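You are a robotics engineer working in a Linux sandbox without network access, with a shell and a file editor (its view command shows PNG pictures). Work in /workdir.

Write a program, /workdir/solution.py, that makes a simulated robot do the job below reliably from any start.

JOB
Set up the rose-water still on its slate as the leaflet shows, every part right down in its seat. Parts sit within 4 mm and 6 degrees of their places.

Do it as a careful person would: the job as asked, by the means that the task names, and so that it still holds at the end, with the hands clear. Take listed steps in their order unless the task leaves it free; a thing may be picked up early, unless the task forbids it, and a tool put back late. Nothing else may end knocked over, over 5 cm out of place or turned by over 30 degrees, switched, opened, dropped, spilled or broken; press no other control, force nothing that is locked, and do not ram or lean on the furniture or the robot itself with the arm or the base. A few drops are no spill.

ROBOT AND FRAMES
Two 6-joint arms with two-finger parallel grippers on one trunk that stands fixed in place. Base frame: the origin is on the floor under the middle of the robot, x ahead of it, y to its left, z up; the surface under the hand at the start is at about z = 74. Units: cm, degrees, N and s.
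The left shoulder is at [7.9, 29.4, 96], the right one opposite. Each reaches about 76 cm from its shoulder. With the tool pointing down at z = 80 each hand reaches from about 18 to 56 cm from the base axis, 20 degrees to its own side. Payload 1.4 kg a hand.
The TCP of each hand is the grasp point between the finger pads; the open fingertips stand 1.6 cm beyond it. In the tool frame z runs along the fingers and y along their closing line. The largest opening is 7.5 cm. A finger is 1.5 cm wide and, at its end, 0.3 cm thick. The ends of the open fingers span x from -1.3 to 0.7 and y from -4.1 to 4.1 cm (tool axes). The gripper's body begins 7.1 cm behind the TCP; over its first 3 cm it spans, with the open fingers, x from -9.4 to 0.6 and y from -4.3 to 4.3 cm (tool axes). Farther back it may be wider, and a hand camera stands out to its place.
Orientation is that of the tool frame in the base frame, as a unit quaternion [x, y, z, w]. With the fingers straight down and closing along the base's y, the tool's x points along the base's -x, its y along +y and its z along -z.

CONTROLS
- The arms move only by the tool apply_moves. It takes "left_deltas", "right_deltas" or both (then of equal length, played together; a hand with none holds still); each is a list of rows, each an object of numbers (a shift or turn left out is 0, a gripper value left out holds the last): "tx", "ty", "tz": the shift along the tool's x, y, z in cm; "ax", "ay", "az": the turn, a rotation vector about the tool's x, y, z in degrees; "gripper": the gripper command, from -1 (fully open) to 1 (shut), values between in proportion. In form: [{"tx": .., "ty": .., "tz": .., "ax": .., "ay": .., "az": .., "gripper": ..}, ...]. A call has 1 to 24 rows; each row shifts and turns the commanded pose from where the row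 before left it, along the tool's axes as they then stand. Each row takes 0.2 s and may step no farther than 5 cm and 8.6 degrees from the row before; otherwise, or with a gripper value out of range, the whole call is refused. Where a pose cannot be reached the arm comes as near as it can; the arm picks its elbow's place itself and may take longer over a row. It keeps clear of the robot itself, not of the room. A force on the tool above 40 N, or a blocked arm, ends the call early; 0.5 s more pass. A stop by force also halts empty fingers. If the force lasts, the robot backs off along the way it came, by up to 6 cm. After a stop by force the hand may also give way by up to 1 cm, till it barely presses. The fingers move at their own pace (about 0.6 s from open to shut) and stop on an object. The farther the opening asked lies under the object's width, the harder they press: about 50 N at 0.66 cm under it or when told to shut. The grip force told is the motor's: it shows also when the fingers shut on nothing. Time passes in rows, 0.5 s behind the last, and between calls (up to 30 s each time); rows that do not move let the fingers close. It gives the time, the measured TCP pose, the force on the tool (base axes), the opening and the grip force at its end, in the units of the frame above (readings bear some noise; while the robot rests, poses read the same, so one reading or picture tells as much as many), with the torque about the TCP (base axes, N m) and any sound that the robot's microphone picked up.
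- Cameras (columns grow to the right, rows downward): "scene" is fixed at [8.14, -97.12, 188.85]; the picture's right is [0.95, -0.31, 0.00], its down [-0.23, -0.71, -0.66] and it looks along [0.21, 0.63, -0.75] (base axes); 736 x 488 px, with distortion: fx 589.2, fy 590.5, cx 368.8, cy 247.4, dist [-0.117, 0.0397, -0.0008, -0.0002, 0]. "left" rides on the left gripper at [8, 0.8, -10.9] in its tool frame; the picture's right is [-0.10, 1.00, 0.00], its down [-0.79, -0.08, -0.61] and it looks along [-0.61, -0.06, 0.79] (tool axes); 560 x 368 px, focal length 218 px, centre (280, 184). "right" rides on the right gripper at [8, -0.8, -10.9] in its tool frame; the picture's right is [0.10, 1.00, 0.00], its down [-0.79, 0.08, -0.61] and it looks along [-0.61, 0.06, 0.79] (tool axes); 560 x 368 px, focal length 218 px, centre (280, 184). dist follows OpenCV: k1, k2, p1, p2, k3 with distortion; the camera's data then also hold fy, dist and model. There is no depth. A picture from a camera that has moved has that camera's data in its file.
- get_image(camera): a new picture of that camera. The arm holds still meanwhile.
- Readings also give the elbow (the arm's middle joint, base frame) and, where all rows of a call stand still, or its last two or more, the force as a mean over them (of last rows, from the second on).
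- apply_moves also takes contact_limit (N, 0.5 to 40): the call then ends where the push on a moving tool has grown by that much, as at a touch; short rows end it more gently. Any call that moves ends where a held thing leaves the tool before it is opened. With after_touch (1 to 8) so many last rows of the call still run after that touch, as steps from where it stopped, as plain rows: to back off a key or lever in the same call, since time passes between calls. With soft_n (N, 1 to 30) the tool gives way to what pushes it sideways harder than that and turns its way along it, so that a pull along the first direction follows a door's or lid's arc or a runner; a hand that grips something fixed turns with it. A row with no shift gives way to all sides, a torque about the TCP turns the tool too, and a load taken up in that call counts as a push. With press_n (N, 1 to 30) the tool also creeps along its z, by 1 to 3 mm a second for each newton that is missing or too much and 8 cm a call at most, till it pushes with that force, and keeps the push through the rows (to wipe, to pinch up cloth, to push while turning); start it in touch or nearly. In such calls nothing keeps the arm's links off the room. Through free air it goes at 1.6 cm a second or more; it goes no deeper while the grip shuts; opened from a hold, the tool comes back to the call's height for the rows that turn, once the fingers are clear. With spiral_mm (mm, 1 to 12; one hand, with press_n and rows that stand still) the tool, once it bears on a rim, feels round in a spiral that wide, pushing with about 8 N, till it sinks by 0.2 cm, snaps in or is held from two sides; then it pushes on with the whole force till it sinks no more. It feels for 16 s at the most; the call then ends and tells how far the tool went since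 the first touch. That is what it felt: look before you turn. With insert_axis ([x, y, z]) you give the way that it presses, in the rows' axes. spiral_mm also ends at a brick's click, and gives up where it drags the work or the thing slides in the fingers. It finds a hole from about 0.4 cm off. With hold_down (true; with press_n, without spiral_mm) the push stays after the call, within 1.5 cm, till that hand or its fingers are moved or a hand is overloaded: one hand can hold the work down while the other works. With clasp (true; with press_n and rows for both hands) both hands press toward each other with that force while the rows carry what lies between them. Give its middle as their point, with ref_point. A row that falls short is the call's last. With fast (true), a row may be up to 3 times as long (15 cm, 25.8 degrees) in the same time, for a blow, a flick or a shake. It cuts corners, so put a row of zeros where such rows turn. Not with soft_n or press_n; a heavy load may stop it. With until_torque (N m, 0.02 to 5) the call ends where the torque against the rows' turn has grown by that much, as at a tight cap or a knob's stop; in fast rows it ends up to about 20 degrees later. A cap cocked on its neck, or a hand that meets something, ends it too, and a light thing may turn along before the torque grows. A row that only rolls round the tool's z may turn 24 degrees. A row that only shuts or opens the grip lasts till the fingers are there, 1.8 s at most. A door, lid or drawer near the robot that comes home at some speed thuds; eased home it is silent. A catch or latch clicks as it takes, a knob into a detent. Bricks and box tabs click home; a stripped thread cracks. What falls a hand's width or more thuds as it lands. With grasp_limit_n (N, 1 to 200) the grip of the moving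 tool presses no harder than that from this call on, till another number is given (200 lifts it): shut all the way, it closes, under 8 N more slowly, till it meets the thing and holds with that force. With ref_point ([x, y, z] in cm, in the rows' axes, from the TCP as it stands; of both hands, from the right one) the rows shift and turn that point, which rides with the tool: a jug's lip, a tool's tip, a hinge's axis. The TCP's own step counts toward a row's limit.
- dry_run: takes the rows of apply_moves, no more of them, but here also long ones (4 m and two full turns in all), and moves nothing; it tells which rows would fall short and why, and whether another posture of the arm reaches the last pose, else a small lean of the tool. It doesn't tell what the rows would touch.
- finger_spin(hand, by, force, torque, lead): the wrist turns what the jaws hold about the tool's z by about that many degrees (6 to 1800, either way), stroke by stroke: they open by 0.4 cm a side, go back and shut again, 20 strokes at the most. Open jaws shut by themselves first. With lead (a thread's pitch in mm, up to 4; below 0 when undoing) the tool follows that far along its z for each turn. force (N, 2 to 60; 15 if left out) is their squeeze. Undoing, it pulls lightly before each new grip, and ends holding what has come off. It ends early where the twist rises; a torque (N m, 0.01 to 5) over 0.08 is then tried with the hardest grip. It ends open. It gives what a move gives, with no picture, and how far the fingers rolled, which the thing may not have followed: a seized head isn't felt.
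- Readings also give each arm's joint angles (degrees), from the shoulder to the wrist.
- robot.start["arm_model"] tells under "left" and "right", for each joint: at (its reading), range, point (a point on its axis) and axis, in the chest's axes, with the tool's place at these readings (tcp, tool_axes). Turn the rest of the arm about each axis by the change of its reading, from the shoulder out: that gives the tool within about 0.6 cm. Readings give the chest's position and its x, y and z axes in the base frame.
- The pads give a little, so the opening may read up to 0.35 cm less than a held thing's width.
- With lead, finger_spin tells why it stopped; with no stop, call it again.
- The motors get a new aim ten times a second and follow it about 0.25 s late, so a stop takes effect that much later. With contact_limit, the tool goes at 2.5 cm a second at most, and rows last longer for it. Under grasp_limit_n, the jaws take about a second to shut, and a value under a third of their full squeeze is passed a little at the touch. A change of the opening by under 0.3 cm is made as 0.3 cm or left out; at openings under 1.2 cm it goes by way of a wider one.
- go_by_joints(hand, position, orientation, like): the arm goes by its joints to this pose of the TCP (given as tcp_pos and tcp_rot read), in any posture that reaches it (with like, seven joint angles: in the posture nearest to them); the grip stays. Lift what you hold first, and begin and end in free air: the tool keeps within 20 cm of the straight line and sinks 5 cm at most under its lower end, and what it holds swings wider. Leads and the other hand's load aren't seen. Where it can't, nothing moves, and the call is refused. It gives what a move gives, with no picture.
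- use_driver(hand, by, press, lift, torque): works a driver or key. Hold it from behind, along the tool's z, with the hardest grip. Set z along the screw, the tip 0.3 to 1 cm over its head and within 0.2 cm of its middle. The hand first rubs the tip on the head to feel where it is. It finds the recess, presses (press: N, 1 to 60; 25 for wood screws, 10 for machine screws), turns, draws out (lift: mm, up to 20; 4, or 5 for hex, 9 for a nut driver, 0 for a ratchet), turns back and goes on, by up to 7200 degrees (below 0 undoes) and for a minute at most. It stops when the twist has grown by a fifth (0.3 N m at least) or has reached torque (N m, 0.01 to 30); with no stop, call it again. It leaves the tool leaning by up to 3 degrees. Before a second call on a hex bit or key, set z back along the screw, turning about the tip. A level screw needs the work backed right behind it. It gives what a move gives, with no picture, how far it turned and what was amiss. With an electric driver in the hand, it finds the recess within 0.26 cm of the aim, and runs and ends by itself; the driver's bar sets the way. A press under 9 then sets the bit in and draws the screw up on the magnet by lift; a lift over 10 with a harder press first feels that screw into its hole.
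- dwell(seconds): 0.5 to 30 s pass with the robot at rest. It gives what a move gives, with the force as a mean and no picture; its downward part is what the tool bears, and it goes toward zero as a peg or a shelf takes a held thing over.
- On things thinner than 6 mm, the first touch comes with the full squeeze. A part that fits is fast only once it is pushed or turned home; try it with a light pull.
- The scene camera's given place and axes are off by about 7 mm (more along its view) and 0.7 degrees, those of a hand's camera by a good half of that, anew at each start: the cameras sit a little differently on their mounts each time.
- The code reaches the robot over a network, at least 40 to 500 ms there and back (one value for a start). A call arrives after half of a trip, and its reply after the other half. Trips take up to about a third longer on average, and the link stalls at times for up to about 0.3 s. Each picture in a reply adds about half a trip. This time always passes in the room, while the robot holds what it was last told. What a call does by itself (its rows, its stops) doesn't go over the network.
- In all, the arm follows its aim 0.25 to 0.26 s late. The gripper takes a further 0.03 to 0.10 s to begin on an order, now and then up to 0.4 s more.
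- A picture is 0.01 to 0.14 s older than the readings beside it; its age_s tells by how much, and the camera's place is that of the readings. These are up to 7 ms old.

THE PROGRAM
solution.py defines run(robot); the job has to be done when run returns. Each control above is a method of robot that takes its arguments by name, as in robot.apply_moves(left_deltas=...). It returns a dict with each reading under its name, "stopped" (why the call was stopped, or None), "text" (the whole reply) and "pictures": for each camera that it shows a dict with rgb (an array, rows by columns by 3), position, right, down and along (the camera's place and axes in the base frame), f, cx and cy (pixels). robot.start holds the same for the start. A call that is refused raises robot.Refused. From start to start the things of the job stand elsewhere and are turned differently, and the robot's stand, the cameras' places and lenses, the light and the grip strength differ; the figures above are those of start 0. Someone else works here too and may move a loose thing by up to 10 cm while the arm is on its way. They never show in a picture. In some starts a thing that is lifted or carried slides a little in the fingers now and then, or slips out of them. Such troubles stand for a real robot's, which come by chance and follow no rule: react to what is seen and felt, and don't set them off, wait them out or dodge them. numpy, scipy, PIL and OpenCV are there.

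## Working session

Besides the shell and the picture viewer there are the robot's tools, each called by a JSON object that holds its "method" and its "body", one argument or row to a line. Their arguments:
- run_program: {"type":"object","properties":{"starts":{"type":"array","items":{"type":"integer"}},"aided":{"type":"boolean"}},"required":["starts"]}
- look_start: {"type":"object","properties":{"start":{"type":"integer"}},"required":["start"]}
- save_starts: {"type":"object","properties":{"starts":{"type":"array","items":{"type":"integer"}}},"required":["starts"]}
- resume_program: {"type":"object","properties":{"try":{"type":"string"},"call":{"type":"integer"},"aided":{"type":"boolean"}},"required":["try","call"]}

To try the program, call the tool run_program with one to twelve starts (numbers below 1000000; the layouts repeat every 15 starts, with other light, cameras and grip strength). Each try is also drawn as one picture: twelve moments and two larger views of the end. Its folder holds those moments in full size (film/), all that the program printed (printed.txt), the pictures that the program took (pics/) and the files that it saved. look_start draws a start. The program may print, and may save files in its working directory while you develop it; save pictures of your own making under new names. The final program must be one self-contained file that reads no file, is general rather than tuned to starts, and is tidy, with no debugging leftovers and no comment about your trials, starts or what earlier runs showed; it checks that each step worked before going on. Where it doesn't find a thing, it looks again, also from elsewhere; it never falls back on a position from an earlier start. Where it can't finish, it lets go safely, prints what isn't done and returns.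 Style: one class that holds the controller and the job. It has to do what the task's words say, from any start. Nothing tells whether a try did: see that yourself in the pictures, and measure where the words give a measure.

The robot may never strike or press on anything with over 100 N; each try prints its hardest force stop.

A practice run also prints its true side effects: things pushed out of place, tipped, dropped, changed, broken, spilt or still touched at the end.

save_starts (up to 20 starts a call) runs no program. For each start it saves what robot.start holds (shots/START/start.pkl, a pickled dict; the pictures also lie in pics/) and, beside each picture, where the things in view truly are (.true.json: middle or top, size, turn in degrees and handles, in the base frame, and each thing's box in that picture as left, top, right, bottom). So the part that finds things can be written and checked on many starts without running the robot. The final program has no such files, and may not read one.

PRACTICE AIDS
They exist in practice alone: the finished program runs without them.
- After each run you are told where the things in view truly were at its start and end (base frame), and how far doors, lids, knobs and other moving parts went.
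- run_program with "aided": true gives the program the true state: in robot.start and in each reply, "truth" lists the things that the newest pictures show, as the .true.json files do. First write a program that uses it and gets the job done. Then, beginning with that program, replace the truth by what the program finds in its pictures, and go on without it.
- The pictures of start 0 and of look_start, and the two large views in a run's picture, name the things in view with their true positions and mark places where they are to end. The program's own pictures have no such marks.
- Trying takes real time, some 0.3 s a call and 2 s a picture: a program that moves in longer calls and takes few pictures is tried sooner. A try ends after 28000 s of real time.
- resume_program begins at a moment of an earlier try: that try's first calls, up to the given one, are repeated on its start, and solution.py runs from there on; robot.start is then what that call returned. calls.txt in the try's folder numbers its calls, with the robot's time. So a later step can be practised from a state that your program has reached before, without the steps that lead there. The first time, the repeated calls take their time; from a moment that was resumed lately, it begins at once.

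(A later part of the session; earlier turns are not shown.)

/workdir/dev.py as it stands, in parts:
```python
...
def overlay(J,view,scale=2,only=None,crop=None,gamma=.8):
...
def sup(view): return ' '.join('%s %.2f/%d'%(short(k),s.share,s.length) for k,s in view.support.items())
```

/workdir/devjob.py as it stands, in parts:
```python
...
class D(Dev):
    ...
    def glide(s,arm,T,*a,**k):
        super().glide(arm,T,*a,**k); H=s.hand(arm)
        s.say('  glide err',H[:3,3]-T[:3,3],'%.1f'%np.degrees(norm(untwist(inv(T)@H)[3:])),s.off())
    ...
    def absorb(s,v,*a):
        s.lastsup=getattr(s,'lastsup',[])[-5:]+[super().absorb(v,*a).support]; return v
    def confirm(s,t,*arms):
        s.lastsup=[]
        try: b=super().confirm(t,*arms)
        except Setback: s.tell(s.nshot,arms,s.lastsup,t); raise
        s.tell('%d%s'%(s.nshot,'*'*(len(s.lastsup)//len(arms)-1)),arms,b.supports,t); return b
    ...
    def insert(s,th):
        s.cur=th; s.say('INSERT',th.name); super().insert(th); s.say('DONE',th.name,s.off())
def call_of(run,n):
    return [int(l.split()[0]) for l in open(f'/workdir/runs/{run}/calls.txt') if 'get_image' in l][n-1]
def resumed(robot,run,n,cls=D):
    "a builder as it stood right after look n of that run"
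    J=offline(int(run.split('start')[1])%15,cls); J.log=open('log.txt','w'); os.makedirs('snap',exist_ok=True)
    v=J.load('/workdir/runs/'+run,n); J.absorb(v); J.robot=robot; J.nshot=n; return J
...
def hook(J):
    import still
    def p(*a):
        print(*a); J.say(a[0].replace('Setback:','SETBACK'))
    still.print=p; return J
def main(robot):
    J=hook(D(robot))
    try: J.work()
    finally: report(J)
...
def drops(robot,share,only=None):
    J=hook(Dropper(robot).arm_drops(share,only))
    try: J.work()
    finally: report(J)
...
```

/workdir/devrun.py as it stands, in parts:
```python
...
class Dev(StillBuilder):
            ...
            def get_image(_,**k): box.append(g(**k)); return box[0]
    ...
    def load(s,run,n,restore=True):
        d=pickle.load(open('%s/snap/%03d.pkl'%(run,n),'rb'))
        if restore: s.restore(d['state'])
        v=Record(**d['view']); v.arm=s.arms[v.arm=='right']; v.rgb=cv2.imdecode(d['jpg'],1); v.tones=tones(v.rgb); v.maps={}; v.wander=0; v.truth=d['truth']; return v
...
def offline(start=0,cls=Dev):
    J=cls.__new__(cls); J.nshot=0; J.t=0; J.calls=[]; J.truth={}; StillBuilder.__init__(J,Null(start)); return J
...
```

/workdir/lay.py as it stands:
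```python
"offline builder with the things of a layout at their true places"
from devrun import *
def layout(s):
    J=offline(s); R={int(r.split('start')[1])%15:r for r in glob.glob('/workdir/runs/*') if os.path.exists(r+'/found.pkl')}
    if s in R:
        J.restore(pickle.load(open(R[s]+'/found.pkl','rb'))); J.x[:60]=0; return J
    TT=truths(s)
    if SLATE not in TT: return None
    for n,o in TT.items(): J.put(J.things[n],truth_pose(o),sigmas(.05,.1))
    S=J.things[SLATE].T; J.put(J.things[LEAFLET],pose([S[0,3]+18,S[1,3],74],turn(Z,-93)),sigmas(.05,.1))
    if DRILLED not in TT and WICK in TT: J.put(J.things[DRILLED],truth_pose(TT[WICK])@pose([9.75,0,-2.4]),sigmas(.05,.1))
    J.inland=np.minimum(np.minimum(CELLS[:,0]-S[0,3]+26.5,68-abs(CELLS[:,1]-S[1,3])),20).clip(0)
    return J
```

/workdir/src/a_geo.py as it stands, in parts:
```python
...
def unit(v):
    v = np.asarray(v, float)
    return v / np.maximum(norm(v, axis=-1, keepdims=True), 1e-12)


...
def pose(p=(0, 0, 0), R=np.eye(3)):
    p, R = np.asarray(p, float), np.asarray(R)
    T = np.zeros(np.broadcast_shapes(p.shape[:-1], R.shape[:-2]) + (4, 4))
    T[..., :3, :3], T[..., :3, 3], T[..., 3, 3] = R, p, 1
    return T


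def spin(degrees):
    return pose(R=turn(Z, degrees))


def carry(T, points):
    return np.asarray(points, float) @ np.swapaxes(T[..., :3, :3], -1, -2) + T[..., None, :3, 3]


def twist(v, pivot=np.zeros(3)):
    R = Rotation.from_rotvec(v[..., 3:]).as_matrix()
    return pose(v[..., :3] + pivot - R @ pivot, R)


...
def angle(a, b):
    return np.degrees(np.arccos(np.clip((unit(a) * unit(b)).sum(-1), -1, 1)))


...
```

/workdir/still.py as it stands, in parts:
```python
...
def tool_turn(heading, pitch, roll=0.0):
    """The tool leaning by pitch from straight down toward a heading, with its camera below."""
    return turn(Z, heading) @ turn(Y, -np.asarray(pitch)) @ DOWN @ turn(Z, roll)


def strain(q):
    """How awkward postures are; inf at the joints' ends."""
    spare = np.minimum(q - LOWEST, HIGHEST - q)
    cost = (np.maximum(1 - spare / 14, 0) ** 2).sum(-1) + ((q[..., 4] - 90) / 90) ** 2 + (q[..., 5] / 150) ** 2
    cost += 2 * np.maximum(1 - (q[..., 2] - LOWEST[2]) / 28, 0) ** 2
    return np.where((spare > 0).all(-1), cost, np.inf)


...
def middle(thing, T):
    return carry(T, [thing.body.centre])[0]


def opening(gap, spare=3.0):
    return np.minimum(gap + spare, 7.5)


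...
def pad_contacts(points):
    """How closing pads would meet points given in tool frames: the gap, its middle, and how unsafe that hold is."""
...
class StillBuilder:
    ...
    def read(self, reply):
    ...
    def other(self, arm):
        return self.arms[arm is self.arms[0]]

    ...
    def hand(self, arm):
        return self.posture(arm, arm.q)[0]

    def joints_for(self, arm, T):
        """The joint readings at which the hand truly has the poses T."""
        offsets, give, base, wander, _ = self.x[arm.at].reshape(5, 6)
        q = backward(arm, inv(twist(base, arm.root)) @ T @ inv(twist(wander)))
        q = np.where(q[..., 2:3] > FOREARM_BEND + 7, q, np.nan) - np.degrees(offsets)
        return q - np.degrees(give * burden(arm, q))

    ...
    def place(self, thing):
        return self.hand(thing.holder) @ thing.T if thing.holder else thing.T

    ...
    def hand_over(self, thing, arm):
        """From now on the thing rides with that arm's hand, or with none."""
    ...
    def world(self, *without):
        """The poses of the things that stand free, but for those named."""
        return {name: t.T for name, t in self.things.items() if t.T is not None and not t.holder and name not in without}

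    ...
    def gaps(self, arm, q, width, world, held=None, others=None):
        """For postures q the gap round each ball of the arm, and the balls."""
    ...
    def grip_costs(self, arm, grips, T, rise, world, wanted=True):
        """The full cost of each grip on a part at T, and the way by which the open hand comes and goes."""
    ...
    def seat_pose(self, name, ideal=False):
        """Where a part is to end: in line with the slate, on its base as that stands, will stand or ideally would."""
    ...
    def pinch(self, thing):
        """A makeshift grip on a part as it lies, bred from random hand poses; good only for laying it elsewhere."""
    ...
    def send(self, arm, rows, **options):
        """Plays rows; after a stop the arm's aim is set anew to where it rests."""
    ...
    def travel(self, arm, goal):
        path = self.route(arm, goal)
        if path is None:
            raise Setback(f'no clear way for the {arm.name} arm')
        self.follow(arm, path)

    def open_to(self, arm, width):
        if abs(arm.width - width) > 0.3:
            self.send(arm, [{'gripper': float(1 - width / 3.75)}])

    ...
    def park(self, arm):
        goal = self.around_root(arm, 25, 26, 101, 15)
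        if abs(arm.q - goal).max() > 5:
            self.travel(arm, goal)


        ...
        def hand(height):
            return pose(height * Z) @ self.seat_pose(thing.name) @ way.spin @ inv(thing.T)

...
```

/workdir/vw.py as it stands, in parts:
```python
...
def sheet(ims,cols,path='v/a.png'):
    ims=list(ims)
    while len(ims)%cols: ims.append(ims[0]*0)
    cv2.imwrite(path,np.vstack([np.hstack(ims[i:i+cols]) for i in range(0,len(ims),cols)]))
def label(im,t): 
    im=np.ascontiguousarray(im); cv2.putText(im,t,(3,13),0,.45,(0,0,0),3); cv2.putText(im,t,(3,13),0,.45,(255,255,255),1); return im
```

```bash
cd /workdir && cut -c1-170 runs/026_start33/log.txt
```

```text
 look 257 l  
 look 258 l   step:0.22/33
 look 259 r  
 look 260 r   colu:0.29/43
SEARCH ['pipe'] pipe[42.9 -0.6 74.8] t94 0.68/0.63 pipe[ 45.8 -17.1  74.8] t94 0.37/0.28 pipe[39.2 -1.  74.8] t94 0.35/0.27 pipe[50.1 10.4 99.4] t8 0.33/0.24
FOUND vapour pipe [42.88 -0.55 74.84] 94 0.63 true [43.9, -0.4, 74.9] 95
PICK vapour pipe right cost 5.3 pitch 50 pass_on t=1533
 look 261 r 0.75/109  true c[43.9, -0.4, 74.9] foot 73.1 tilt 95
  glide err [-0.05 -0.07 -0.1 ] 0.5 
 look 262 r 0.74/100  true c[43.9, -0.4, 74.9] foot 73.1 tilt 95
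  glide err [-0.07  0.03 -0.03] 0.2 
 look 263 r 0.62/99  true c[43.9, -0.4, 74.9] foot 73.1 tilt 95
  glide err [ 0.01 -0.05 -0.05] 0.5 
 look 264 r 0.72/85  true c[43.5, -0.5, 78.6] foot 77.0 tilt 95
 width 1.1 gap 1.14
PASS vapour pipe left [34.65  6.12 92.94] gap 1.3
 look 265 r 0.78/80  true c[36.0, 6.3, 92.4] foot 84.5 tilt 38
 look 266 l 0.72/114  true c[36.0, 6.2, 92.5] foot 84.6 tilt 38
  glide err [-0.01 -0.01 -0.12] 0.2 
 look 267 l 0.71/127  true c[36.0, 6.2, 92.5] foot 84.6 tilt 38
  glide err [ 0.    0.03 -0.01] 0.3 
 look 268 l 0.72/137  true c[36.0, 6.2, 92.5] foot 84.6 tilt 38
  glide err [-0.02  0.05  0.27] 0.6 
 look 269 l 0.73/151  true c[35.5, 6.7, 92.0] foot 83.6 tilt 38
INSERT vapour pipe
 look 270 l 0.75/155 off [-0.41  0.69  2.94] tilt 2.0 true c[54.7, 10.0, 104.3] foot 99.0 tilt 2
 look 271 r 0.69/90 off [-0.27  0.67  2.96] tilt 2.1 true c[54.7, 10.0, 104.4] foot 99.0 tilt 2
  glide err [-0.05  0.05 -0.08] 0.3 off [0.01 0.08 2.81] tilt 0.9
  glide err [ 0.01 -0.09 -0.06] 0.2 off [-0.03 -0.13  1.97] tilt 0.6
 look 273 lr 0.75/157 0.68/95 off [-0.12 -0.17  1.92] tilt 0.7 true c[54.8, 9.3, 103.3] foot 98.1 tilt 1
  glide err [ 0.14  0.04 -0.31] 0.1 off [0.12 0.04 1.18] tilt 0.8
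  glide err [-0.07  0.05 -0.28] 0.5 off [-0.11  0.09  0.63] tilt 1.1
 look 275 lr 0.74/147 0.68/91 off [-0.19  0.07  0.68] tilt 0.9 true c[54.7, 9.5, 102.1] foot 96.9 tilt 1
  glide err [0.06 0.01 0.05] 0.4 off [ 0.12 -0.05  0.05] tilt 0.6
  glide err [ 0.25 -0.08  0.73] 1.5 off [ 0.12 -0.05  0.05] tilt 0.6
 look 277 lr 0.75/122 0.68/91 off [-0.02 -0.05  0.1 ] tilt 0.3 true c[54.8, 9.4, 101.5] foot 96.4 tilt 0
DONE vapour pipe off [-0.02 -0.05  0.1 ] tilt 0.3
PICK dial thermometer left cost 0.7 pitch 44 insert t=1622
 look 278 l 0.70/41  true c[37.0, -19.4, 75.5] foot 74.0 tilt 0
  glide err [0.06 0.1  0.01] 0.4 
 look 279 l 0.69/49  true c[37.0, -19.4, 75.5] foot 74.0 tilt 0
  glide err [ 0.12 -0.14  0.16] 0.6 
 look 280 l 0.66/55  true c[37.0, -19.4, 75.5] foot 74.0 tilt 0
  glide err [ 0.02 -0.12  0.01] 0.3 
 look 281 l 0.68/55  true c[37.0, -19.4, 75.5] foot 74.0 tilt 0
  glide err [ 0.02  0.18 -0.44] 0.3 
 look 282 l 0.69/51  true c[36.8, -19.3, 79.0] foot 77.4 tilt 2
 width 3.37 gap 3.5
INSERT dial thermometer
 look 283 l 0.70/51 off [-0.28  0.19  4.09] tilt 1.2 true c[54.5, 17.6, 110.7] foot 109.1 tilt 2
 look 284 r 0.55/9 off [-0.24  0.26  4.09] tilt 1.3 true c[54.5, 17.6, 110.7] foot 109.1 tilt 2
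  glide err [ 0.12 -0.11 -0.09] 0.2 off [ 0.11 -0.12  3.11] tilt 0.1
  glide err [ 0.01 -0.01 -0.19] 0.4 off [-0.01 -0.01  2.11] tilt 0.3
 look 286 lr 0.67/52 0.54/9 off [-0.04  0.06  2.09] tilt 0.2 true c[54.8, 17.5, 108.6] foot 107.1 tilt 1
  glide err [-0.04 -0.    0.06] 0.3 off [-0.03  0.01  1.86] tilt 0.3
  glide err [-0.11  0.06 -0.23] 0.2 off [-0.12  0.05  1.02] tilt 0.2
 look 288 lr 0.68/49 0.55/8 off [-0.09 -0.01  1.06] tilt 0.1 true c[54.6, 17.4, 107.6] foot 106.1 tilt 0
  glide err [-0.02  0.03 -0.01] 0.3 off [ 0.07  0.04 -0.06] tilt 0.3
  glide err [ 0.01 -0.01  0.16] 0.3 off [ 0.07  0.04 -0.06] tilt 0.3
 look 290 lr 0.66/35 0.58/15 off [ 0.   -0.01 -0.01] tilt 0.7 true c[54.7, 17.4, 106.6] foot 105.0 tilt 0
DONE dial thermometer off [ 0.   -0.01 -0.01] tilt 0.7
```

```bash
cd /workdir; cat > solution.py <<'E'
import sys; sys.path.insert(0,'/workdir')
from devjob import *
def run(robot):
    if int(os.getcwd().split('start')[-1])%15==8: main(robot)
    else: drops(robot,1,['pipe'])
E
```

```text
(no output)
```

{"method": "run_program", "body": {
  "starts": [38,35],
  "aided": true
}}

```text
start 38: the program ran to its end; ended at 757 s after 248 calls; force stops 0; side effects: none; picture: runs/027_start38/film.png
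truly, at the start (base frame, cm): spirit burner middle [40.0, 17.7, 75.6], turned -115.0 degrees; wick holder middle [73.6, -22.6, 77.9], turned -101.0 degrees; black stove ring middle [69.1, 25.7, 78.0], turned -68.0 degrees; copper boiler middle [52.5, 43.4, 78.4], turned -86.0 degrees; petal sieve middle [53.8, 22.3, 75.4], turned 174.0 degrees; petal column middle [39.9, 42.3, 76.9], turned -164.0 degrees; copper helmet middle [40.2, 27.3, 77.4], turned -82.0 degrees; receiving bottle middle [39.3, -19.1, 77.3], turned 116.0 degrees; steel drip cone middle [76.1, -39.6, 75.3], turned 71.0 degrees; black tripod middle [46.0, -44.9, 79.9], turned 84.0 degrees; cooler pot middle [44.1, -30.1, 77.8], turned -76.0 degrees; cooling coil middle [59.0, -48.0, 79.9], turned -100.0 degrees; vapour pipe middle [40.0, 0.5, 79.7], turned -86.0 degrees; dial thermometer middle [48.5, -10.5, 75.5], turned 76.0 degrees; stepped rest middle [40.0, 0.5, 77.4], turned -86.0 degrees; slate base middle [59.8, 0.0, 75.3], turned -90.0 degrees
truly, at the end (base frame, cm): spirit burner middle [59.8, 7.5, 77.4], turned -123.0 degrees; wick holder middle [59.8, 7.4, 79.4], turned -81.0 degrees; black stove ring middle [69.1, 25.7, 78.0], turned -68.0 degrees; copper boiler middle [52.5, 43.4, 78.4], turned -86.0 degrees; petal sieve middle [53.8, 22.3, 75.4], turned 174.0 degrees; petal column middle [39.9, 42.3, 76.9], turned -164.0 degrees; copper helmet middle [40.2, 27.3, 77.4], turned -82.0 degrees; receiving bottle middle [59.8, -8.5, 79.1], turned 119.0 degrees; steel drip cone middle [83.3, -41.4, 75.3], turned -161.0 degrees; black tripod middle [46.0, -44.9, 79.9], turned 84.0 degrees; cooler pot middle [44.1, -30.1, 77.8], turned -76.0 degrees; cooling coil middle [59.0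, -48.0, 79.9], turned -100.0 degrees; vapour pipe middle [40.0, 0.5, 79.7], turned -86.0 degrees; dial thermometer middle [48.5, -10.5, 75.5], turned 76.0 degrees
Setback: the fingers missed the steel drip cone.
Setback: no grip suits the steel drip cone as it seems to lie.
Setback: no grip suits the steel drip cone as it seems to lie.
Giving up: the steel drip cone could not be seated.
Not seated: steel drip cone, black stove ring, black tripod, copper boiler, cooler pot, petal sieve, cooling coil, petal column, copper helmet, vapour pipe, dial thermometer.
CHECK ['cone [ 23.5 -32.9  -8.4] tilt 62', 'ring [ 9.3 18.2 -1.8] tilt 0', 'trip [-13.8 -36.4  -1.8] tilt 0', 'boil [-7.3 35.9 -8.8] tilt 0', 'pot [-15.7 -21.6 -13. ] tilt 0', 'siev [ -6.   14.8 -15.8] tilt 0', 'coil [ -0.8 -39.5 -11.8] tilt 0', 'colu [-19.9  34.8 -16.8] tilt 0', 'helm [-19.6  19.8 -21.8] tilt 0', 'pipe [-19.8   1.  -21.8] tilt 0', 'ther [-11.3 -18.  -31. ] tilt 0'] looks 103

start 35: the program ran to its end; ended at 1075 s after 550 calls; force stops 0; side effects: none; picture: runs/027_start35/film.png
truly, at the start (base frame, cm): spirit burner middle [32.9, 28.2, 75.6], turned -164.0 degrees; wick holder middle [61.8, -32.0, 77.9], turned -90.0 degrees; black stove ring middle [60.4, 14.4, 78.0], turned -122.0 degrees; copper boiler middle [55.1, 41.1, 78.4], turned -120.0 degrees; petal sieve middle [33.0, 7.2, 75.4], turned -18.0 degrees; petal column middle [68.9, -6.3, 76.9], turned 148.0 degrees; copper helmet middle [42.6, 24.3, 77.4], turned 64.0 degrees; receiving bottle middle [36.0, -48.0, 77.3], turned -149.0 degrees; steel drip cone middle [54.0, -29.9, 75.9], turned 106.0 degrees; black tripod middle [49.3, -44.9, 79.9], turned 41.0 degrees; cooler pot middle [34.5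, -32.2, 77.8], turned -82.0 degrees; cooling coil middle [72.4, -41.7, 79.9], turned -94.0 degrees; vapour pipe middle [36.6, -14.6, 79.7], turned -107.0 degrees; dial thermometer middle [69.6, -32.5, 75.5], turned 68.0 degrees; stepped rest middle [36.6, -14.6, 77.4], turned -107.0 degrees; drilled rest middle [61.8, -41.7, 75.7], turned -90.0 degrees
truly, at the end (base frame, cm): spirit burner middle [54.9, -2.4, 77.4], turned -163.0 degrees; black stove ring middle [54.9, -2.5, 79.8], turned -138.0 degrees; copper boiler middle [54.8, -2.6, 87.2], turned -89.0 degrees; petal column middle [54.8, -2.5, 93.7], turned 162.0 degrees; copper helmet middle [54.9, -2.5, 99.2], turned 40.0 degrees; receiving bottle middle [54.9, -18.4, 79.1], turned -111.0 degrees; steel drip cone middle [54.9, -18.4, 82.5], turned 136.0 degrees; black tripod middle [54.8, -18.5, 81.7], turned 30.0 degrees; cooler pot middle [54.8, -18.5, 90.8], turned -51.0 degrees; cooling coil middle [54.8, -18.5, 91.7], turned -70.0 degrees; vapour pipe middle [54.9, -10.6, 101.5], turned -90.0 degrees; dial thermometer middle [54.9, -2.6, 106.6], turned 97.0 degrees; stepped rest middle [36.4, -14.6, 77.4], turned -107.0 degrees; drilled rest middle [61.8, -41.7, 75.7], turned -90.0 degrees
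Setback: the steel drip cone isn't where it was.
Setback: practice drop.
The still is set up.
CHECK all good looks 213
```

```bash
cd /workdir; cut -c1-190 runs/027_start38/log.txt | grep -v "^ look [0-9]* [lr] *$" | sed -n '1,30p'; echo ...; sed -n '/PICK steel/,$p' runs/027_start38/log.txt | cut -c1-190 | head -50
```

```text
SEARCH ['cone'] cone[ 76.8 -39.3  75.2] t62 0.53/0.46 cone[50.5 -2.7 75.2] t62 0.35/0.30 cone[50.4  5.  75.2] t62 0.34/0.29 cone[53.5 14.2 76.4] t122 0.25/0.15
SEARCH ['cone'] cone[ 76.8 -39.3  75.2] t62 0.57/0.51 cone[50.5 -2.6 75.2] t62 0.35/0.30 cone[50.4  5.3 75.2] t62 0.34/0.29 cone[79.9 25.7 75.3] t62 0.29/0.23
FOUND steel drip cone [ 76.8  -39.28  75.24] 62 0.51 true [76.1, -39.6, 75.3] 62
SURVEY 124
PICK spirit burner left cost 1.4 pitch 44 insert t=110
 look 18 l 0.63/105  true c[40.0, 17.7, 75.6] foot 74.0 tilt 0
  glide err [-0.01 -0.06  0.01] 0.5 
 look 19 l 0.64/108  true c[40.0, 17.7, 75.6] foot 74.0 tilt 0
  glide err [ 0.11  0.07 -0.02] 0.4 
 look 20 l 0.68/102  true c[40.0, 17.7, 75.6] foot 74.0 tilt 0
  glide err [0.08 0.08 0.18] 0.7 
 look 21 l 0.65/102  true c[40.1, 17.8, 79.8] foot 78.1 tilt 1
 width 5.24 gap 5.4
INSERT spirit burner
 look 22 l 0.65/100 off [0.03 0.29 2.7 ] tilt 1.1 true c[59.9, 7.7, 80.1] foot 78.5 tilt 0
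 look 23 r 0.60/19 off [0.07 0.17 2.85] tilt 1.0 true c[59.9, 7.7, 80.1] foot 78.5 tilt 0
  glide err [0.2  0.1  0.28] 0.6 off [0.21 0.12 2.48] tilt 0.4
  glide err [ 0.06 -0.07  0.19] 0.4 off [ 0.07 -0.06  1.49] tilt 0.2
 look 25 lr 0.65/102 0.62/18 off [0.13 0.05 1.36] tilt 0.5 true c[59.9, 7.6, 78.8] foot 77.1 tilt 1
  glide err [0.03 0.12 0.11] 0.5 off [0.03 0.13 0.91] tilt 0.1
  glide err [ 0.06 -0.09  0.07] 0.4 off [ 0.08 -0.09  0.32] tilt 0.3
  rub off [-0.04  0.01  0.21] tilt 0.3
  rub off [0.08 0.14 0.23] tilt 0.3
 look 27* lr 0.62/83 0.45/12 off [ 0.01 -0.02  0.01] tilt 0.3 true c[59.8, 7.4, 77.4] foot 75.8 tilt 0
  glide err [-0.01 -0.06  0.19] 0.6 off [ 0.01 -0.06  0.14] tilt 0.5
  glide err [-0.13 -0.07 -0.14] 0.3 off [ 0.01 -0.06  0.14] tilt 0.5
 look 29 lr 0.61/77 0.68/27 off [ 0.   -0.07 -0.  ] tilt 0.8 true c[59.8, 7.4, 77.4] foot 75.8 tilt 0
DONE spirit burner off [ 0.   -0.07 -0.  ] tilt 0.8
PICK receiving bottle right cost 0.6 pitch 45 insert t=197
 look 30 r 0.63/92  true c[39.3, -19.1, 77.3] foot 74.0 tilt 0
...
PICK steel drip cone right cost 7.4 pitch 57 put_aside t=310
 look 55 r 0.72/18  true c[76.1, -39.6, 75.3] foot 71.9 tilt 62
  glide err [-0.13 -0.07  0.06] 0.4 
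 look 56 r 0.47/12  true c[76.1, -39.6, 75.3] foot 71.9 tilt 62
  glide err [ 0.06 -0.02  0.14] 0.5 
 look 57 r  true c[76.1, -39.6, 75.3] foot 71.9 tilt 62
  glide err [ 0.13  0.09 -0.22] 0.5 
SETBACK the fingers missed the steel drip cone.
LOSE steel drip cone [ 75.84 -37.99  74.3 ] [76.1, -39.6, 75.3]
 look 58 r  
SEARCH ['cone'] cone[ 84.4 -40.9  75.3] t62 0.35/0.30 cone[60.6 -8.2 82.5] t6 0.21/0.12 cone[ 87.8 -41.9  75.3] t62 0.17/0.10 cone[ 76.7 -39.6  75.3] t53 0.15/0.06
SEARCH ['cone'] cone[ 84.3 -40.9  75.3] t62 0.36/0.30 cone[60.6 -8.2 82.5] t6 0.21/0.12 cone[ 87.7 -41.9  75.3] t62 0.17/0.11 cone[ 76.7 -39.6  75.3] t53 0.15/0.06
 look 59 l  
 look 60 l  
 look 61 l  
 look 62 l  
 look 63 l  
 look 64 l  
 look 65 l  
 look 66 r  
 look 67 r  
 look 68 r  
 look 69 r  
 look 70 r  
 look 71 r  
 look 72 r  
SEARCH ['cone'] cone[ 84.3 -40.9  75.2] t62 0.50/0.42 cone[50.5  3.3 75. ] t62 0.39/0.34 cone[50.4 13.3 75.1] t62 0.32/0.27 cone[52.6 11.6 75.8] t0 0.29/0.24
 look 73 l  
 look 74 l  
 look 75 l  
SEARCH ['cone'] cone[ 84.1 -40.9  75.3] t62 0.51/0.43 cone[60.1 -8.3 82.9] t4 0.29/0.20 cone[53.1 12.5 76.3] t57 0.28/0.18 cone[79.8 27.8 75.3] t62 0.25/0.19
FOUND steel drip cone [ 84.14 -40.95  75.29] 62 0.43 true [83.3, -41.4, 75.3] 62
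SETBACK no grip suits the steel drip cone as it seems to lie.
LOSE steel drip cone [ 82.52 -40.49  74.42] [83.3, -41.4, 75.3]
SEARCH ['cone'] cone[ 84.1 -40.9  75.9] t0 0.09/0.00 cone[60.4 -8.1 82.6] t0 0.06/-0.03
 look 76 l  
 look 77 l  
 look 78 l  
 look 79 l  
 look 80 l  
 look 81 l  
 look 82 l  
 look 83 r  
 look 84 r  
 look 85 r  
 look 86 r  
 look 87 r  
 look 88 r  
 look 89 r  
SEARCH ['cone'] cone[ 84.2 -40.9  75.2] t62 0.51/0.42 cone[50.4 13.3 75.1] t62 0.30/0.26 cone[79.6 26.3 75.2] t62 0.27/0.22 cone[52.9 12.9 75.9] t0 0.26/0.22
```

```bash
cd /workdir && grep -v "glide err" runs/027_start35/log.txt | grep -n -B3 -A12 "SETBACK" | cut -c1-170 | head -70
```

```text
49-DONE wick holder off [0.02 0.01 0.01] tilt 0.1
50-PICK steel drip cone right cost 0.1 pitch 39 insert t=277
51- look 57 r 0.16/82 0.02/78 0.17/83  true c[47.7, -30.0, 75.3] foot 72.2 tilt 62 cone:0.16/82 cone:0.02/78 cone:0.17/83
52:SETBACK the steel drip cone isn't where it was.
53-LOSE steel drip cone [ 53.43 -29.33  74.06] [47.7, -30.0, 75.3]
54- look 58 r  
55- look 59 r  
56- look 60 r  
57-SEARCH ['cone'] cone[ 47.1 -29.5  75.3] t62 0.58/0.49 cone[ 54.8 -31.   75.4] t62 0.28/0.19 cone[ 53.3 -26.5  75.4] t62 0.24/0.15 cone[ 53.8 -17.6  82.6] t9 0.22/0.13
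58- look 61 r  
59- look 62 r  
60- look 63 r  
61-SEARCH ['cone'] cone[ 47.1 -29.5  75.2] t62 0.60/0.53 cone[ 47.3 -16.1  76.1] t0 0.28/0.16 cone[ 48.9 -26.9  75.2] t61 0.26/0.19 cone[ 54.2 -18.3  82. ] t22 0.26/0.17
62-FOUND steel drip cone [ 47.11 -29.49  75.19] 62 0.53 true [47.7, -30.0, 75.3] 62
63-PICK steel drip cone right cost 1.5 pitch 12 insert t=347
64- look 64 r 0.56/64  true c[47.7, -30.0, 75.3] foot 72.2 tilt 62
--
189- width 1.12 gap 1.14
190-INSERT vapour pipe
191-DROP vapour pipe [ 42.37 -11.89  87.1 ]
192:SETBACK practice drop.
193-RECOVER width 0.0
194-LOSE vapour pipe [ 42.69 -11.78  87.44] [36.4, -14.7, 83.7]
195- look 180 r  
196- look 181 r  
197- look 182 r  
198- look 183 l  
199-SEARCH ['pipe'] pipe[ 42.4 -11.4  74.9] t94 0.76/0.67 pipe[ 36.  -14.2  79.9] t0 0.34/0.22 pipe[ 40.4 -11.8  74.9] t94 0.33/0.23 pipe[ 54.4 -10.1 101.3] t1 0.31/0.22
200-FOUND vapour pipe [ 42.42 -11.36  74.91] 94 0.67 true [43.0, -11.9, 74.9] 95
201-PICK vapour pipe right cost 4.2 pitch 45 pass_on t=907
202- look 184 r 0.72/100  true c[43.0, -11.9, 74.9] foot 73.1 tilt 95
203- look 185 r 0.70/86  true c[43.0, -11.9, 74.9] foot 73.1 tilt 95
204- look 186 r 0.58/50  true c[43.0, -11.9, 74.9] foot 73.1 tilt 95
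```

```bash
cd /workdir && cat > t41.py <<'E'
from devrun import *
J=offline(0); run='runs/027_start38'; ims=[]
for n in (55,56,57):
    v=J.load(run,n); J.absorb(v); c=middle(J.things[CONE],J.things[CONE].T)+Z*1.5
    ims+=[vw.label(overlay(J,v,420,only=o,crop=(c,12)),'%d'%n) for o in ([],None)]
    a=J.arms[1]; print(n,J.hand(a)[:3,3],carry(inv(J.hand(a)),[c-1.5*Z]),a.width,sup(v))
vw.sheet(ims[::2]+ims[1::2],3)
E
python3 t41.py; grep -n "get_image" runs/027_start38/calls.txt | sed -n 57p; sed -n 120,140p runs/027_start38/calls.txt | cut -c1-220
```

```text
55 [ 73.   -40.25  82.55] [[4.24 0.9  7.15]] 5.19 r+ 0.73/56 r- 0.76/55 dril 0.74/77 cone 0.73/20
56 [ 74.57 -40.6   79.55] [[2.58 1.29 4.22]] 5.19 r+ 0.76/56 r- 0.77/55 dril 0.78/79 cone 0.47/12
57 [ 75.69 -40.47  77.84] [[1.75 1.13 2.38]] 5.19 r+ 0.63/30 r- 0.55/27 dril 0.52/40
138:138 344.1 s get_image
120 296.5 s get_image
121 297.1 s get_image
122 299.2 s apply_moves
123 301.6 s apply_moves
124 302.0 s get_image
125 302.6 s get_image
126 305.5 s apply_moves
127 306.6 s apply_moves
128 308.0 s apply_moves
129 310.7 s apply_moves
130 311.1 s get_image
131 311.7 s get_image
132 332.8 s apply_moves
133 337.8 s apply_moves
134 338.2 s get_image
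135 340.9 s apply_moves
136 341.4 s get_image
137 343.7 s apply_moves
138 344.1 s get_image
139 348.0 s apply_moves
140 349.1 s apply_moves
```

View /workdir/v/a.png

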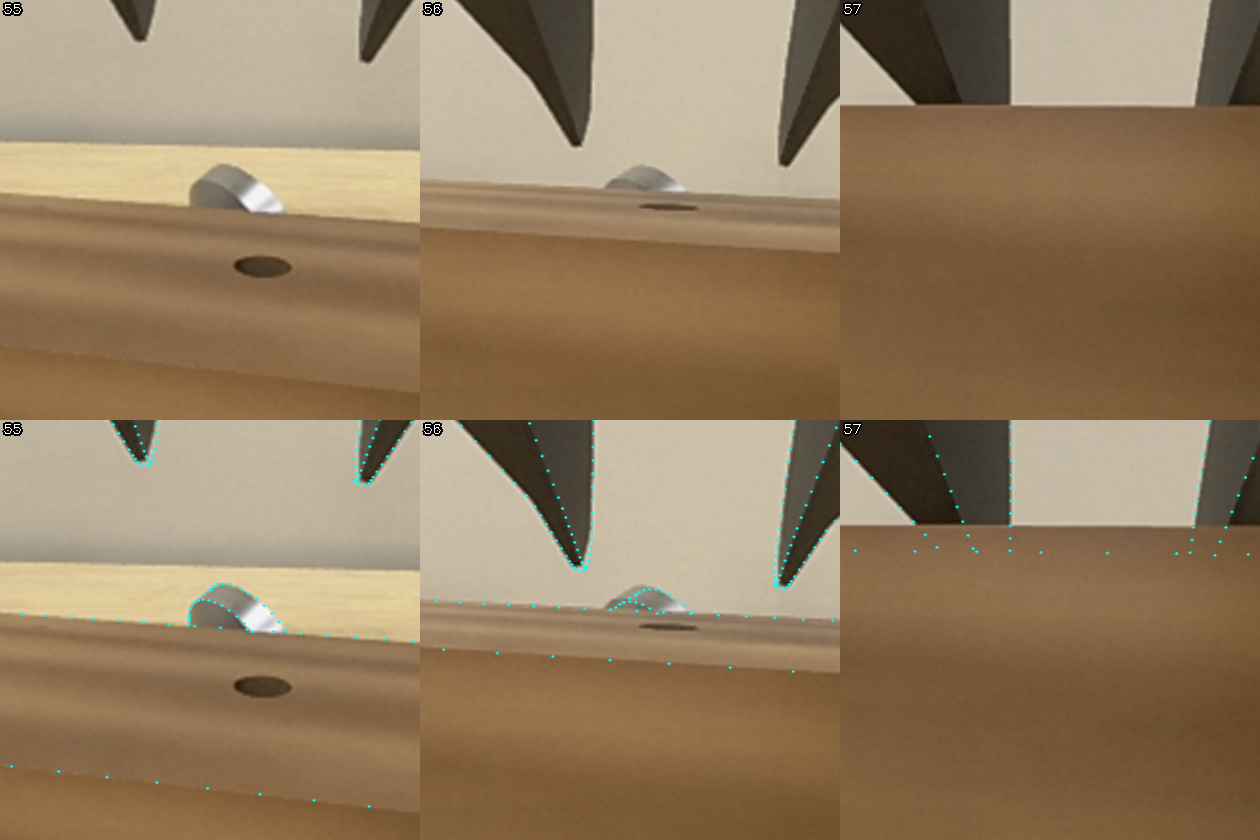

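```bash
cd /workdir && cat > t42.py <<'E'
"L8 cone with the rest drawn back"
from lay import *
J=offline(8); J.load('runs/027_start38',54); th=J.things[CONE]; R=J.things[DRILLED]; R0=R.T; arm=J.arms[1]
for n in (WICK,): J.things[n].T=J.seat_pose(n)
n=R0[:3,1]*np.sign(R0[0,1])
for d in (0,1,2,3,4,30):
    R.T=pose(-d*n if d<30 else 50*Z)@R0
    c,w=J.grip_costs(arm,th.grips,th.T,4,J.world()); o=[]
    for k in np.argsort(c,axis=None)[:3]:
        i,j=np.unravel_index(k,c.shape)
        if np.isfinite(c[i,j]): H=th.T@th.grips.T[i,j]; o.append('%.1f gap %.1f pitch %d q%s'%(c[i,j],th.grips.gap[j],angle(H[:3,2],-Z),J.joints_for(arm,H)[2:].round()))
    p=J.pinch(th); H=th.T@p.grip
    print(d,np.isfinite(c).sum(),o,'| pinch %.1f gap %.1f risk %.1f pitch %d'%(p.cost,p.gap,pad_contacts(carry(inv(p.grip),th.body.cloud)[None])[2][0],angle(H[:3,2],-Z)),H[:3,3],J.joints_for(arm,H).round())
E
python3 t42.py
```

```text
0 0 [] | pinch 6.6 gap 2.7 risk 4.3 pitch 58 [ 75.86 -40.16  77.66] [-9. 83. 32.  8. 90.  1.]
1 0 [] | pinch 5.2 gap 2.7 risk 4.2 pitch 59 [ 75.77 -40.09  77.7 ] [-8. 82. 36.  5. 94.  3.]
2 0 [] | pinch 6.9 gap 3.2 risk 2.0 pitch 57 [ 75.94 -40.1   77.16] [-8. 85. 28. 11. 94.  9.]
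3 0 [] | pinch 6.7 gap 3.3 risk 3.4 pitch 57 [ 75.74 -39.96  76.98] [-7. 85. 31.  9. 94. -6.]
4 0 [] | pinch 5.6 gap 2.2 risk 4.9 pitch 60 [ 75.61 -40.18  77.82] [-9. 80. 41.  1. 90. -4.]
30 0 [] | pinch 5.4 gap 4.0 risk 1.6 pitch 60 [ 76.8  -40.37  77.16] [-9. 85. 33.  4. 99. 37.]
```

```bash
cd /workdir && cat > t43.py <<'E'
"contact normals of candidate pinches on the L8 cone"
from lay import *
J=offline(8); J.load('runs/027_start38',54); th=J.things[CONE]; arm=J.arms[1]; J.things[WICK].T=J.seat_pose(WICK)
a=np.arange(0,360,1.5); prof=np.array([(0,0),(.45,0),(.45,1.8),(1,1.8),(1,2),(2,3),(2,3.8),(1.88,3.8)])
pp=np.vstack([np.linspace(p,q,int(norm(q-p)/.06)+2) for p,q in zip(prof,prof[1:])])
pts=carry(th.T,np.array([[r*np.cos(t),r*np.sin(t),z] for r,z in pp for t in np.radians(a)]))
def contacts(H):
    L=carry(inv(H),pts); o=[]
    for s in (1,-1):
        def reach(dx,dz):
            x,y,z=(L-[dx,0,dz]).T; m=(np.min([1.55-z,.62-x,1.6+x-z],0)>0); i=np.where(m,s*y,-9).argmax(); return s*y[i],L[i]
        r,p=reach(0,0); e=.15
        o.append((p,unit([-(reach(e,0)[0]-reach(-e,0)[0])/2/e,s,-(reach(0,e)[0]-reach(0,-e)[0])/2/e])))
    (p,n),(q,m)=o; return 'gap %.2f'%(p-q)[1],p,q,n,m,'angles %d %d'%(angle(n,p-q),angle(m,q-p))
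if __name__=='__main__':
  p=J.pinch(th); H0=th.T@p.grip
  for dx,dz in ((0,0),(.3,0),(0,.5),(.3,.5),(0,1),(.3,1),(-.3,0),(0,-.3)):
    H=H0@pose([dx,0,dz]); q=J.joints_for(arm,H); g,b=J.gaps(arm,q[None],5.7,J.world(CONE))
    print(dx,dz,*contacts(H),'q3 %.0f fingers %.2f rest %.2f'%(q[2],g[0,:54].min(),g[0,54:].min()))
E
python3 t43.py
```

```text
0 0 gap 3.02 [-0.04  1.58  1.52] [ 0.61 -1.44  1.3 ] [ 0.09  0.83 -0.55] [-0.61 -0.79 -0.  ] angles 41 50 q3 32 fingers 0.31 rest 1.02
0.3 0 gap 3.14 [-0.05  1.57  1.54] [ 0.5  -1.57  1.52] [-0.25  0.81 -0.53] [-0.05 -0.91 -0.42] angles 33 27 q3 34 fingers 0.08 rest 0.76
0 0.5 gap 3.29 [-0.07  1.85  1.52] [ 0.61 -1.44  0.8 ] [ 0.08  0.94 -0.34] [-0.61 -0.79 -0.  ] angles 36 50 q3 25 fingers 0.19 rest 0.75
0.3 0.5 gap 3.45 [0.04 1.82 1.54] [ 0.61 -1.63  1.18] [-0.02  0.94 -0.34] [-0.4  -0.92 -0.  ] angles 26 33 q3 28 fingers -0.11 rest 0.50
0 1 gap 3.43 [-0.06  1.98  1.52] [ 0.61 -1.44  0.3 ] [ 0.13  0.98 -0.17] [-0.61 -0.79 -0.  ] angles 34 51 q3 nan fingers nan rest nan
0.3 1 gap 3.57 [-0.14  1.94  1.45] [ 0.61 -1.63  0.68] [ 0.14  0.98 -0.16] [-0.4  -0.92 -0.  ] angles 28 37 q3 nan fingers nan rest nan
-0.3 0 gap 2.81 [-0.04  1.61  1.53] [ 0.61 -1.2   1.04] [ 0.03  0.81 -0.59] [-0.69 -0.73 -0.  ] angles 47 56 q3 30 fingers 0.58 rest 1.27
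0 -0.3 gap 2.76 [0.   1.36 1.55] [ 0.54 -1.4   1.54] [ 0.1   0.73 -0.68] [-0.22 -0.83 -0.51] angles 46 39 q3 36 fingers 0.21 rest 1.17
```

```bash
cd /workdir && cat > exp.py <<'E'
from devjob import *
def go(robot,run,n,off,force,seed=0):
    J=hook(resumed(robot,run,n)); th=J.things[CONE]; arm=J.arms[1]; k=[0]
    def scene(tag):
        r=robot.get_image(camera='scene'); o=[o for o in r['truth'] if o['name']==CONE]; d=[o for o in r['truth'] if o['name']==DRILLED]
        print(tag,o and (o[0]['centre'],o[0]['yaw'],o[0]['tilt']),d and d[0]['centre'],'w %.2f'%arm.width,carry(inv(J.hand(arm)),[middle(th,J.place(th))])[0])
    p=J.pinch(th); p.grip=p.grip@pose(off); J.park(J.other(arm)); J.open_to(arm,opening(p.gap))
    J.travel(arm,J.joints_for(arm,pose(APPROACH*p.way)@th.T@p.grip))
    for far in (2,0,0):
        J.confirm(th,arm); J.glide(arm,pose(far*p.way)@th.T@p.grip,.5)
    scene('there'); print('goal',carry(inv(p.grip),[th.body.centre])[0],arm.q)
    for w in (4.4,3.8):
        J.open_to(arm,w); scene('closing')
    J.send(arm,[{'gripper':1.0}],grasp_limit_n=force); J.read(robot.dwell(seconds=1)); scene('shut')
    J.hand_over(th,arm); J.glide(arm,pose(4*Z)@J.hand(arm),.5); scene('lifted'); J.read(robot.dwell(seconds=10)); scene('later')
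E
cat > solution.py <<'E'
import sys; sys.path.insert(0,'/workdir')
from exp import *
def run(robot): go(robot,'027_start38',54,[.35,0,.35],5)
E
python3 -c "
from devjob import *
print(call_of('027_start38',54))"
```

```text
131
```

{"method": "resume_program", "body": {
  "try": "027_start38",
  "call": 131,
  "aided": true
}}

```text
start 38: the program crashed; ended at 357 s after 20 calls; force stops 0; side effects: none; picture: runs/028_start38/film.png
truly, at the start (base frame, cm): spirit burner middle [40.0, 17.7, 75.6], turned -115.0 degrees; wick holder middle [73.6, -22.6, 77.9], turned -101.0 degrees; black stove ring middle [69.1, 25.7, 78.0], turned -68.0 degrees; copper boiler middle [52.5, 43.4, 78.4], turned -86.0 degrees; petal sieve middle [53.8, 22.3, 75.4], turned 174.0 degrees; petal column middle [39.9, 42.3, 76.9], turned -164.0 degrees; copper helmet middle [40.2, 27.3, 77.4], turned -82.0 degrees; receiving bottle middle [39.3, -19.1, 77.3], turned 116.0 degrees; steel drip cone middle [76.1, -39.6, 75.3], turned 71.0 degrees; black tripod middle [46.0, -44.9, 79.9], turned 84.0 degrees; cooler pot middle [44.1, -30.1, 77.8], turned -76.0 degrees; cooling coil middle [59.0, -48.0, 79.9], turned -100.0 degrees; vapour pipe middle [40.0, 0.5, 79.7], turned -86.0 degrees; dial thermometer middle [48.5, -10.5, 75.5], turned 76.0 degrees; stepped rest middle [40.0, 0.5, 77.4], turned -86.0 degrees; slate base middle [59.8, 0.0, 75.3], turned -90.0 degrees
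truly, at the end (base frame, cm): 
there [] [71.7, -32.2, 75.7] w 5.49 [1.76 1.01 1.87]
goal [1.38 1.   1.74] [-8.23 82.12 34.81  5.75 92.25 -0.57]
closing [] [71.7, -32.2, 75.7] w 4.37 [1.54 1.01 1.81]
closing [] [71.7, -32.2, 75.7] w 3.77 [1.51 1.01 1.81]
shut ([75.8, -40.9, 75.6], 59.0, 43) [71.7, -32.2, 75.7] w 1.00 [2.39 1.1  1.7 ]
Traceback (most recent call last):
  File "solution.py", line 3, in run
    def run(robot): go(robot,'027_start38',54,[.35,0,.35],5)
                    ~~^^^^^^^^^^^^^^^^^^^^^^^^^^^^^^^^^^^^^^
  File "/workdir/exp.py", line 15, in go
    J.hand_over(th,arm); J.glide(arm,pose(4*Z)@J.hand(arm),.5); scene('lifted'); J.read(robot.dwell(seconds=10)); scene('later')
                         ~~~~~~~^^^^^^^^^^^^^^^^^^^^^^^^^^^^^^
  File "/workdir/devjob.py", line 16, in glide
    super().glide(arm,T,*a,**k); H=s.hand(arm)
    ~~~~~~~~~~~~~^^^^^^^^^^^^^^
  File "/workdir/still.py", line 1852, in glide
    self.follow(arm, path, push and [0] * count + [push / 2, push])
    ~~~~~~~~~~~^^^^^^^^^^^^^^^^^^^^^^^^^^^^^^^^^^^^^^^^^^^^^^^^^^^^
  File "/workdir/devjob.py", line 54, in follow
    super().follow(arm,path,push)
    ~~~~~~~~~~~~~~^^^^^^^^^^^^^^^
  File "/workdir/still.py", line 1828, in follow
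    self.drive(arm, aims)
    ~~~~~~~~~~^^^^^^^^^^^
  File "/workdir/still.py", line 1805, in drive
    self.send(arm, rows[first:first + 24])
    ~~~~~~~~~^^^^^^^^^^^^^^^^^^^^^^^^^^^^^
  File "/workdir/still.py", line 1792, in send
    raise Setback(f'the {arm.name} arm was stopped: {stopped}')
still.Setback: the right arm was stopped: stopped in row 9 (right hand): the held thing left the tool; the commanded pose is now the measured one
```

```bash
cd /workdir; cat > t44.py <<'E'
"best antipodal pinch on the L8 cone by its heading and the rest's shift"
from lay import *
cv2.setNumThreads(1)
J=offline(8); J.load('runs/027_start38',54); th=J.things[CONE]; arm=J.arms[1]; J.things[WICK].T=J.seat_pose(WICK); rng=np.random.default_rng(0)
prof=np.array([(0,0),(.45,0),(.45,1.8),(1,1.8),(1,2),(2,3),(2,3.8)])
pp=np.vstack([np.linspace(p,q,int(norm(q-p)/.25)+2) for p,q in zip(prof,prof[1:])])
P=np.array([[r*np.cos(t),r*np.sin(t),z] for r,z in pp for t in np.linspace(0,6.283,int(8+r*(50 if z in(3,3.8) else 14)))],np.float32)
def contacts(L):
    x,y,z=np.moveaxis(L,-1,0); e=.25; n=np.arange(len(L)); out=[]
    masks=[np.minimum(np.minimum(1.55-z+dz,.62-x+dx),1.6+x-z)>0 for dx,dz in((0,0),(-e,0),(0,-e))]
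    for s in (1,-1):
        r=[np.where(m,s*y,-9) for m in masks]; top=[a.max(1) for a in r]
        out.append((L[n,r[0].argmax(1)],np.c_[(top[1]-top[0])/e,np.full(len(L),s),(top[2]-top[0])/e],top[0]))
    (a,na,ta),(b,nb,tb)=out
    return ta+tb,(ta-tb)/2,np.maximum(angle(na,a-b),angle(nb,b-a))+100*(ta+tb<.5),angle(a-b,Y)
def best(W):
    pts=carry(th.T,P); N=3000
    T=pose(pts[rng.integers(len(pts),size=N)],tool_turn(*rng.uniform([-45,45,-60],[25,70,60],(N,3)).T))@pose(-Z); T=T[np.isfinite(strain(J.joints_for(arm,T)))][:150]
    cost=np.full(len(T),1e9); info=np.zeros((len(T),4))
    for size in np.linspace(1,.1,110):
        t=T@twist(size*rng.normal(size=(len(T),6))*np.repeat([.4,.08],3)); g,c,a,sk=contacts(carry(inv(t),pts)); t=t@pose(c[:,None]*Y*(g[:,None]>0))
        q=J.joints_for(arm,t); st=strain(q); q[~np.isfinite(st)]=arm.q; G,b=J.gaps(arm,q,5.6,W); room=np.minimum(G[:,:54].min(1)+.05,G[:,54:].min(1)-.35)
        r=a+sk/3+60*np.maximum(-room,0)+st*2; m=r<cost; T[m],cost[m],info[m]=t[m],r[m],np.c_[g,a,sk,room][m]
        o=np.argsort(cost)[np.arange(len(T))%(len(T)-len(T)//14)]; T,cost,info=T[o],cost[o],info[o]
    return 'gap %.1f angle %d skew %d room %.2f'%tuple(info[0])+' slant %d pitch %d'%(angle(T[0,:3,1],th.T[:3,2]),angle(T[0,:3,2],-Z)),J.joints_for(arm,T[0])[2:].round()
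T0=th.T; R=J.things[DRILLED]; R0=R.T; n=R0[:3,1]*np.sign(R0[0,1]); ax=T0[:3,2]; apex=T0[:3,3]-ax*(T0[2,3]-74)/ax[2]
for d in map(float,sys.argv[1:]):
    R.T=pose(-d*n if d<30 else 50*Z)@R0
    for a in (-30,0,20,40,70):
        th.T=pose(apex)@spin(a)@pose(-apex)@T0; print(d,a,*best(J.world(CONE)),flush=True)
E
(python3 t44.py 0 1.5 > /tmp/a.txt &  python3 t44.py 3 30 > /tmp/b.txt; wait); cat /tmp/a.txt /tmp/b.txt
```

```text
0.0 -30 gap 2.1 angle 30 skew 18 room 0.01 slant 142 pitch 62 [ 37.   3. 115.   2.]
0.0 0 gap 3.4 angle 18 skew 2 room -0.05 slant 124 pitch 59 [28.  9. 98. -1.]
0.0 20 gap 3.4 angle 16 skew 2 room 0.06 slant 101 pitch 59 [27.  9. 88.  9.]
0.0 40 gap 2.9 angle 6 skew 2 room 0.01 slant 84 pitch 62 [29.  4. 97.  7.]
0.0 70 gap 2.9 angle 23 skew 3 room -0.08 slant 54 pitch 61 [33.  3. 87. 15.]
1.5 -30 gap 1.1 angle 20 skew 11 room 0.10 slant 159 pitch 65 [ 48.  -8. 108. -18.]
1.5 0 gap 3.4 angle 0 skew 0 room -0.10 slant 115 pitch 56 [22. 15. 89. 11.]
1.5 20 gap 3.5 angle 14 skew 3 room 0.00 slant 123 pitch 59 [ 23.  10.  87. -14.]
1.5 40 gap 3.0 angle 13 skew 1 room 0.15 slant 75 pitch 60 [31.  5. 90. 19.]
1.5 70 gap 3.1 angle 3 skew 1 room 0.17 slant 91 pitch 63 [ 37.  -0.  78. -23.]
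3.0 -30 gap 2.7 angle 0 skew 0 room -0.04 slant 137 pitch 53 [35. 12. 77.  5.]
3.0 0 gap 4.1 angle 1 skew 0 room 0.01 slant 101 pitch 59 [25. 10. 92. 25.]
3.0 20 gap 2.6 angle 0 skew 0 room 0.04 slant 89 pitch 60 [37.  3. 88. 22.]
3.0 40 gap 1.8 angle 1 skew 1 room -0.00 slant 105 pitch 57 [ 28.  10.  88. -14.]
3.0 70 gap 2.8 angle 0 skew 0 room 0.03 slant 86 pitch 59 [ 33.   5.  81. -18.]
30.0 -30 gap 4.0 angle 0 skew 0 room 0.02 slant 89 pitch 56 [ 43.   5. 103.  56.]
30.0 0 gap 2.5 angle 0 skew 0 room 0.15 slant 89 pitch 60 [47. -4. 91. 37.]
30.0 20 gap 2.7 angle 0 skew 0 room 0.13 slant 86 pitch 60 [38.  1. 87. 26.]
30.0 40 gap 3.6 angle 0 skew 0 room -0.00 slant 123 pitch 63 [ 36.  -2.  86. -36.]
30.0 70 gap 3.0 angle 0 skew 0 room 0.07 slant 96 pitch 65 [ 46. -10.  94. -34.]
```

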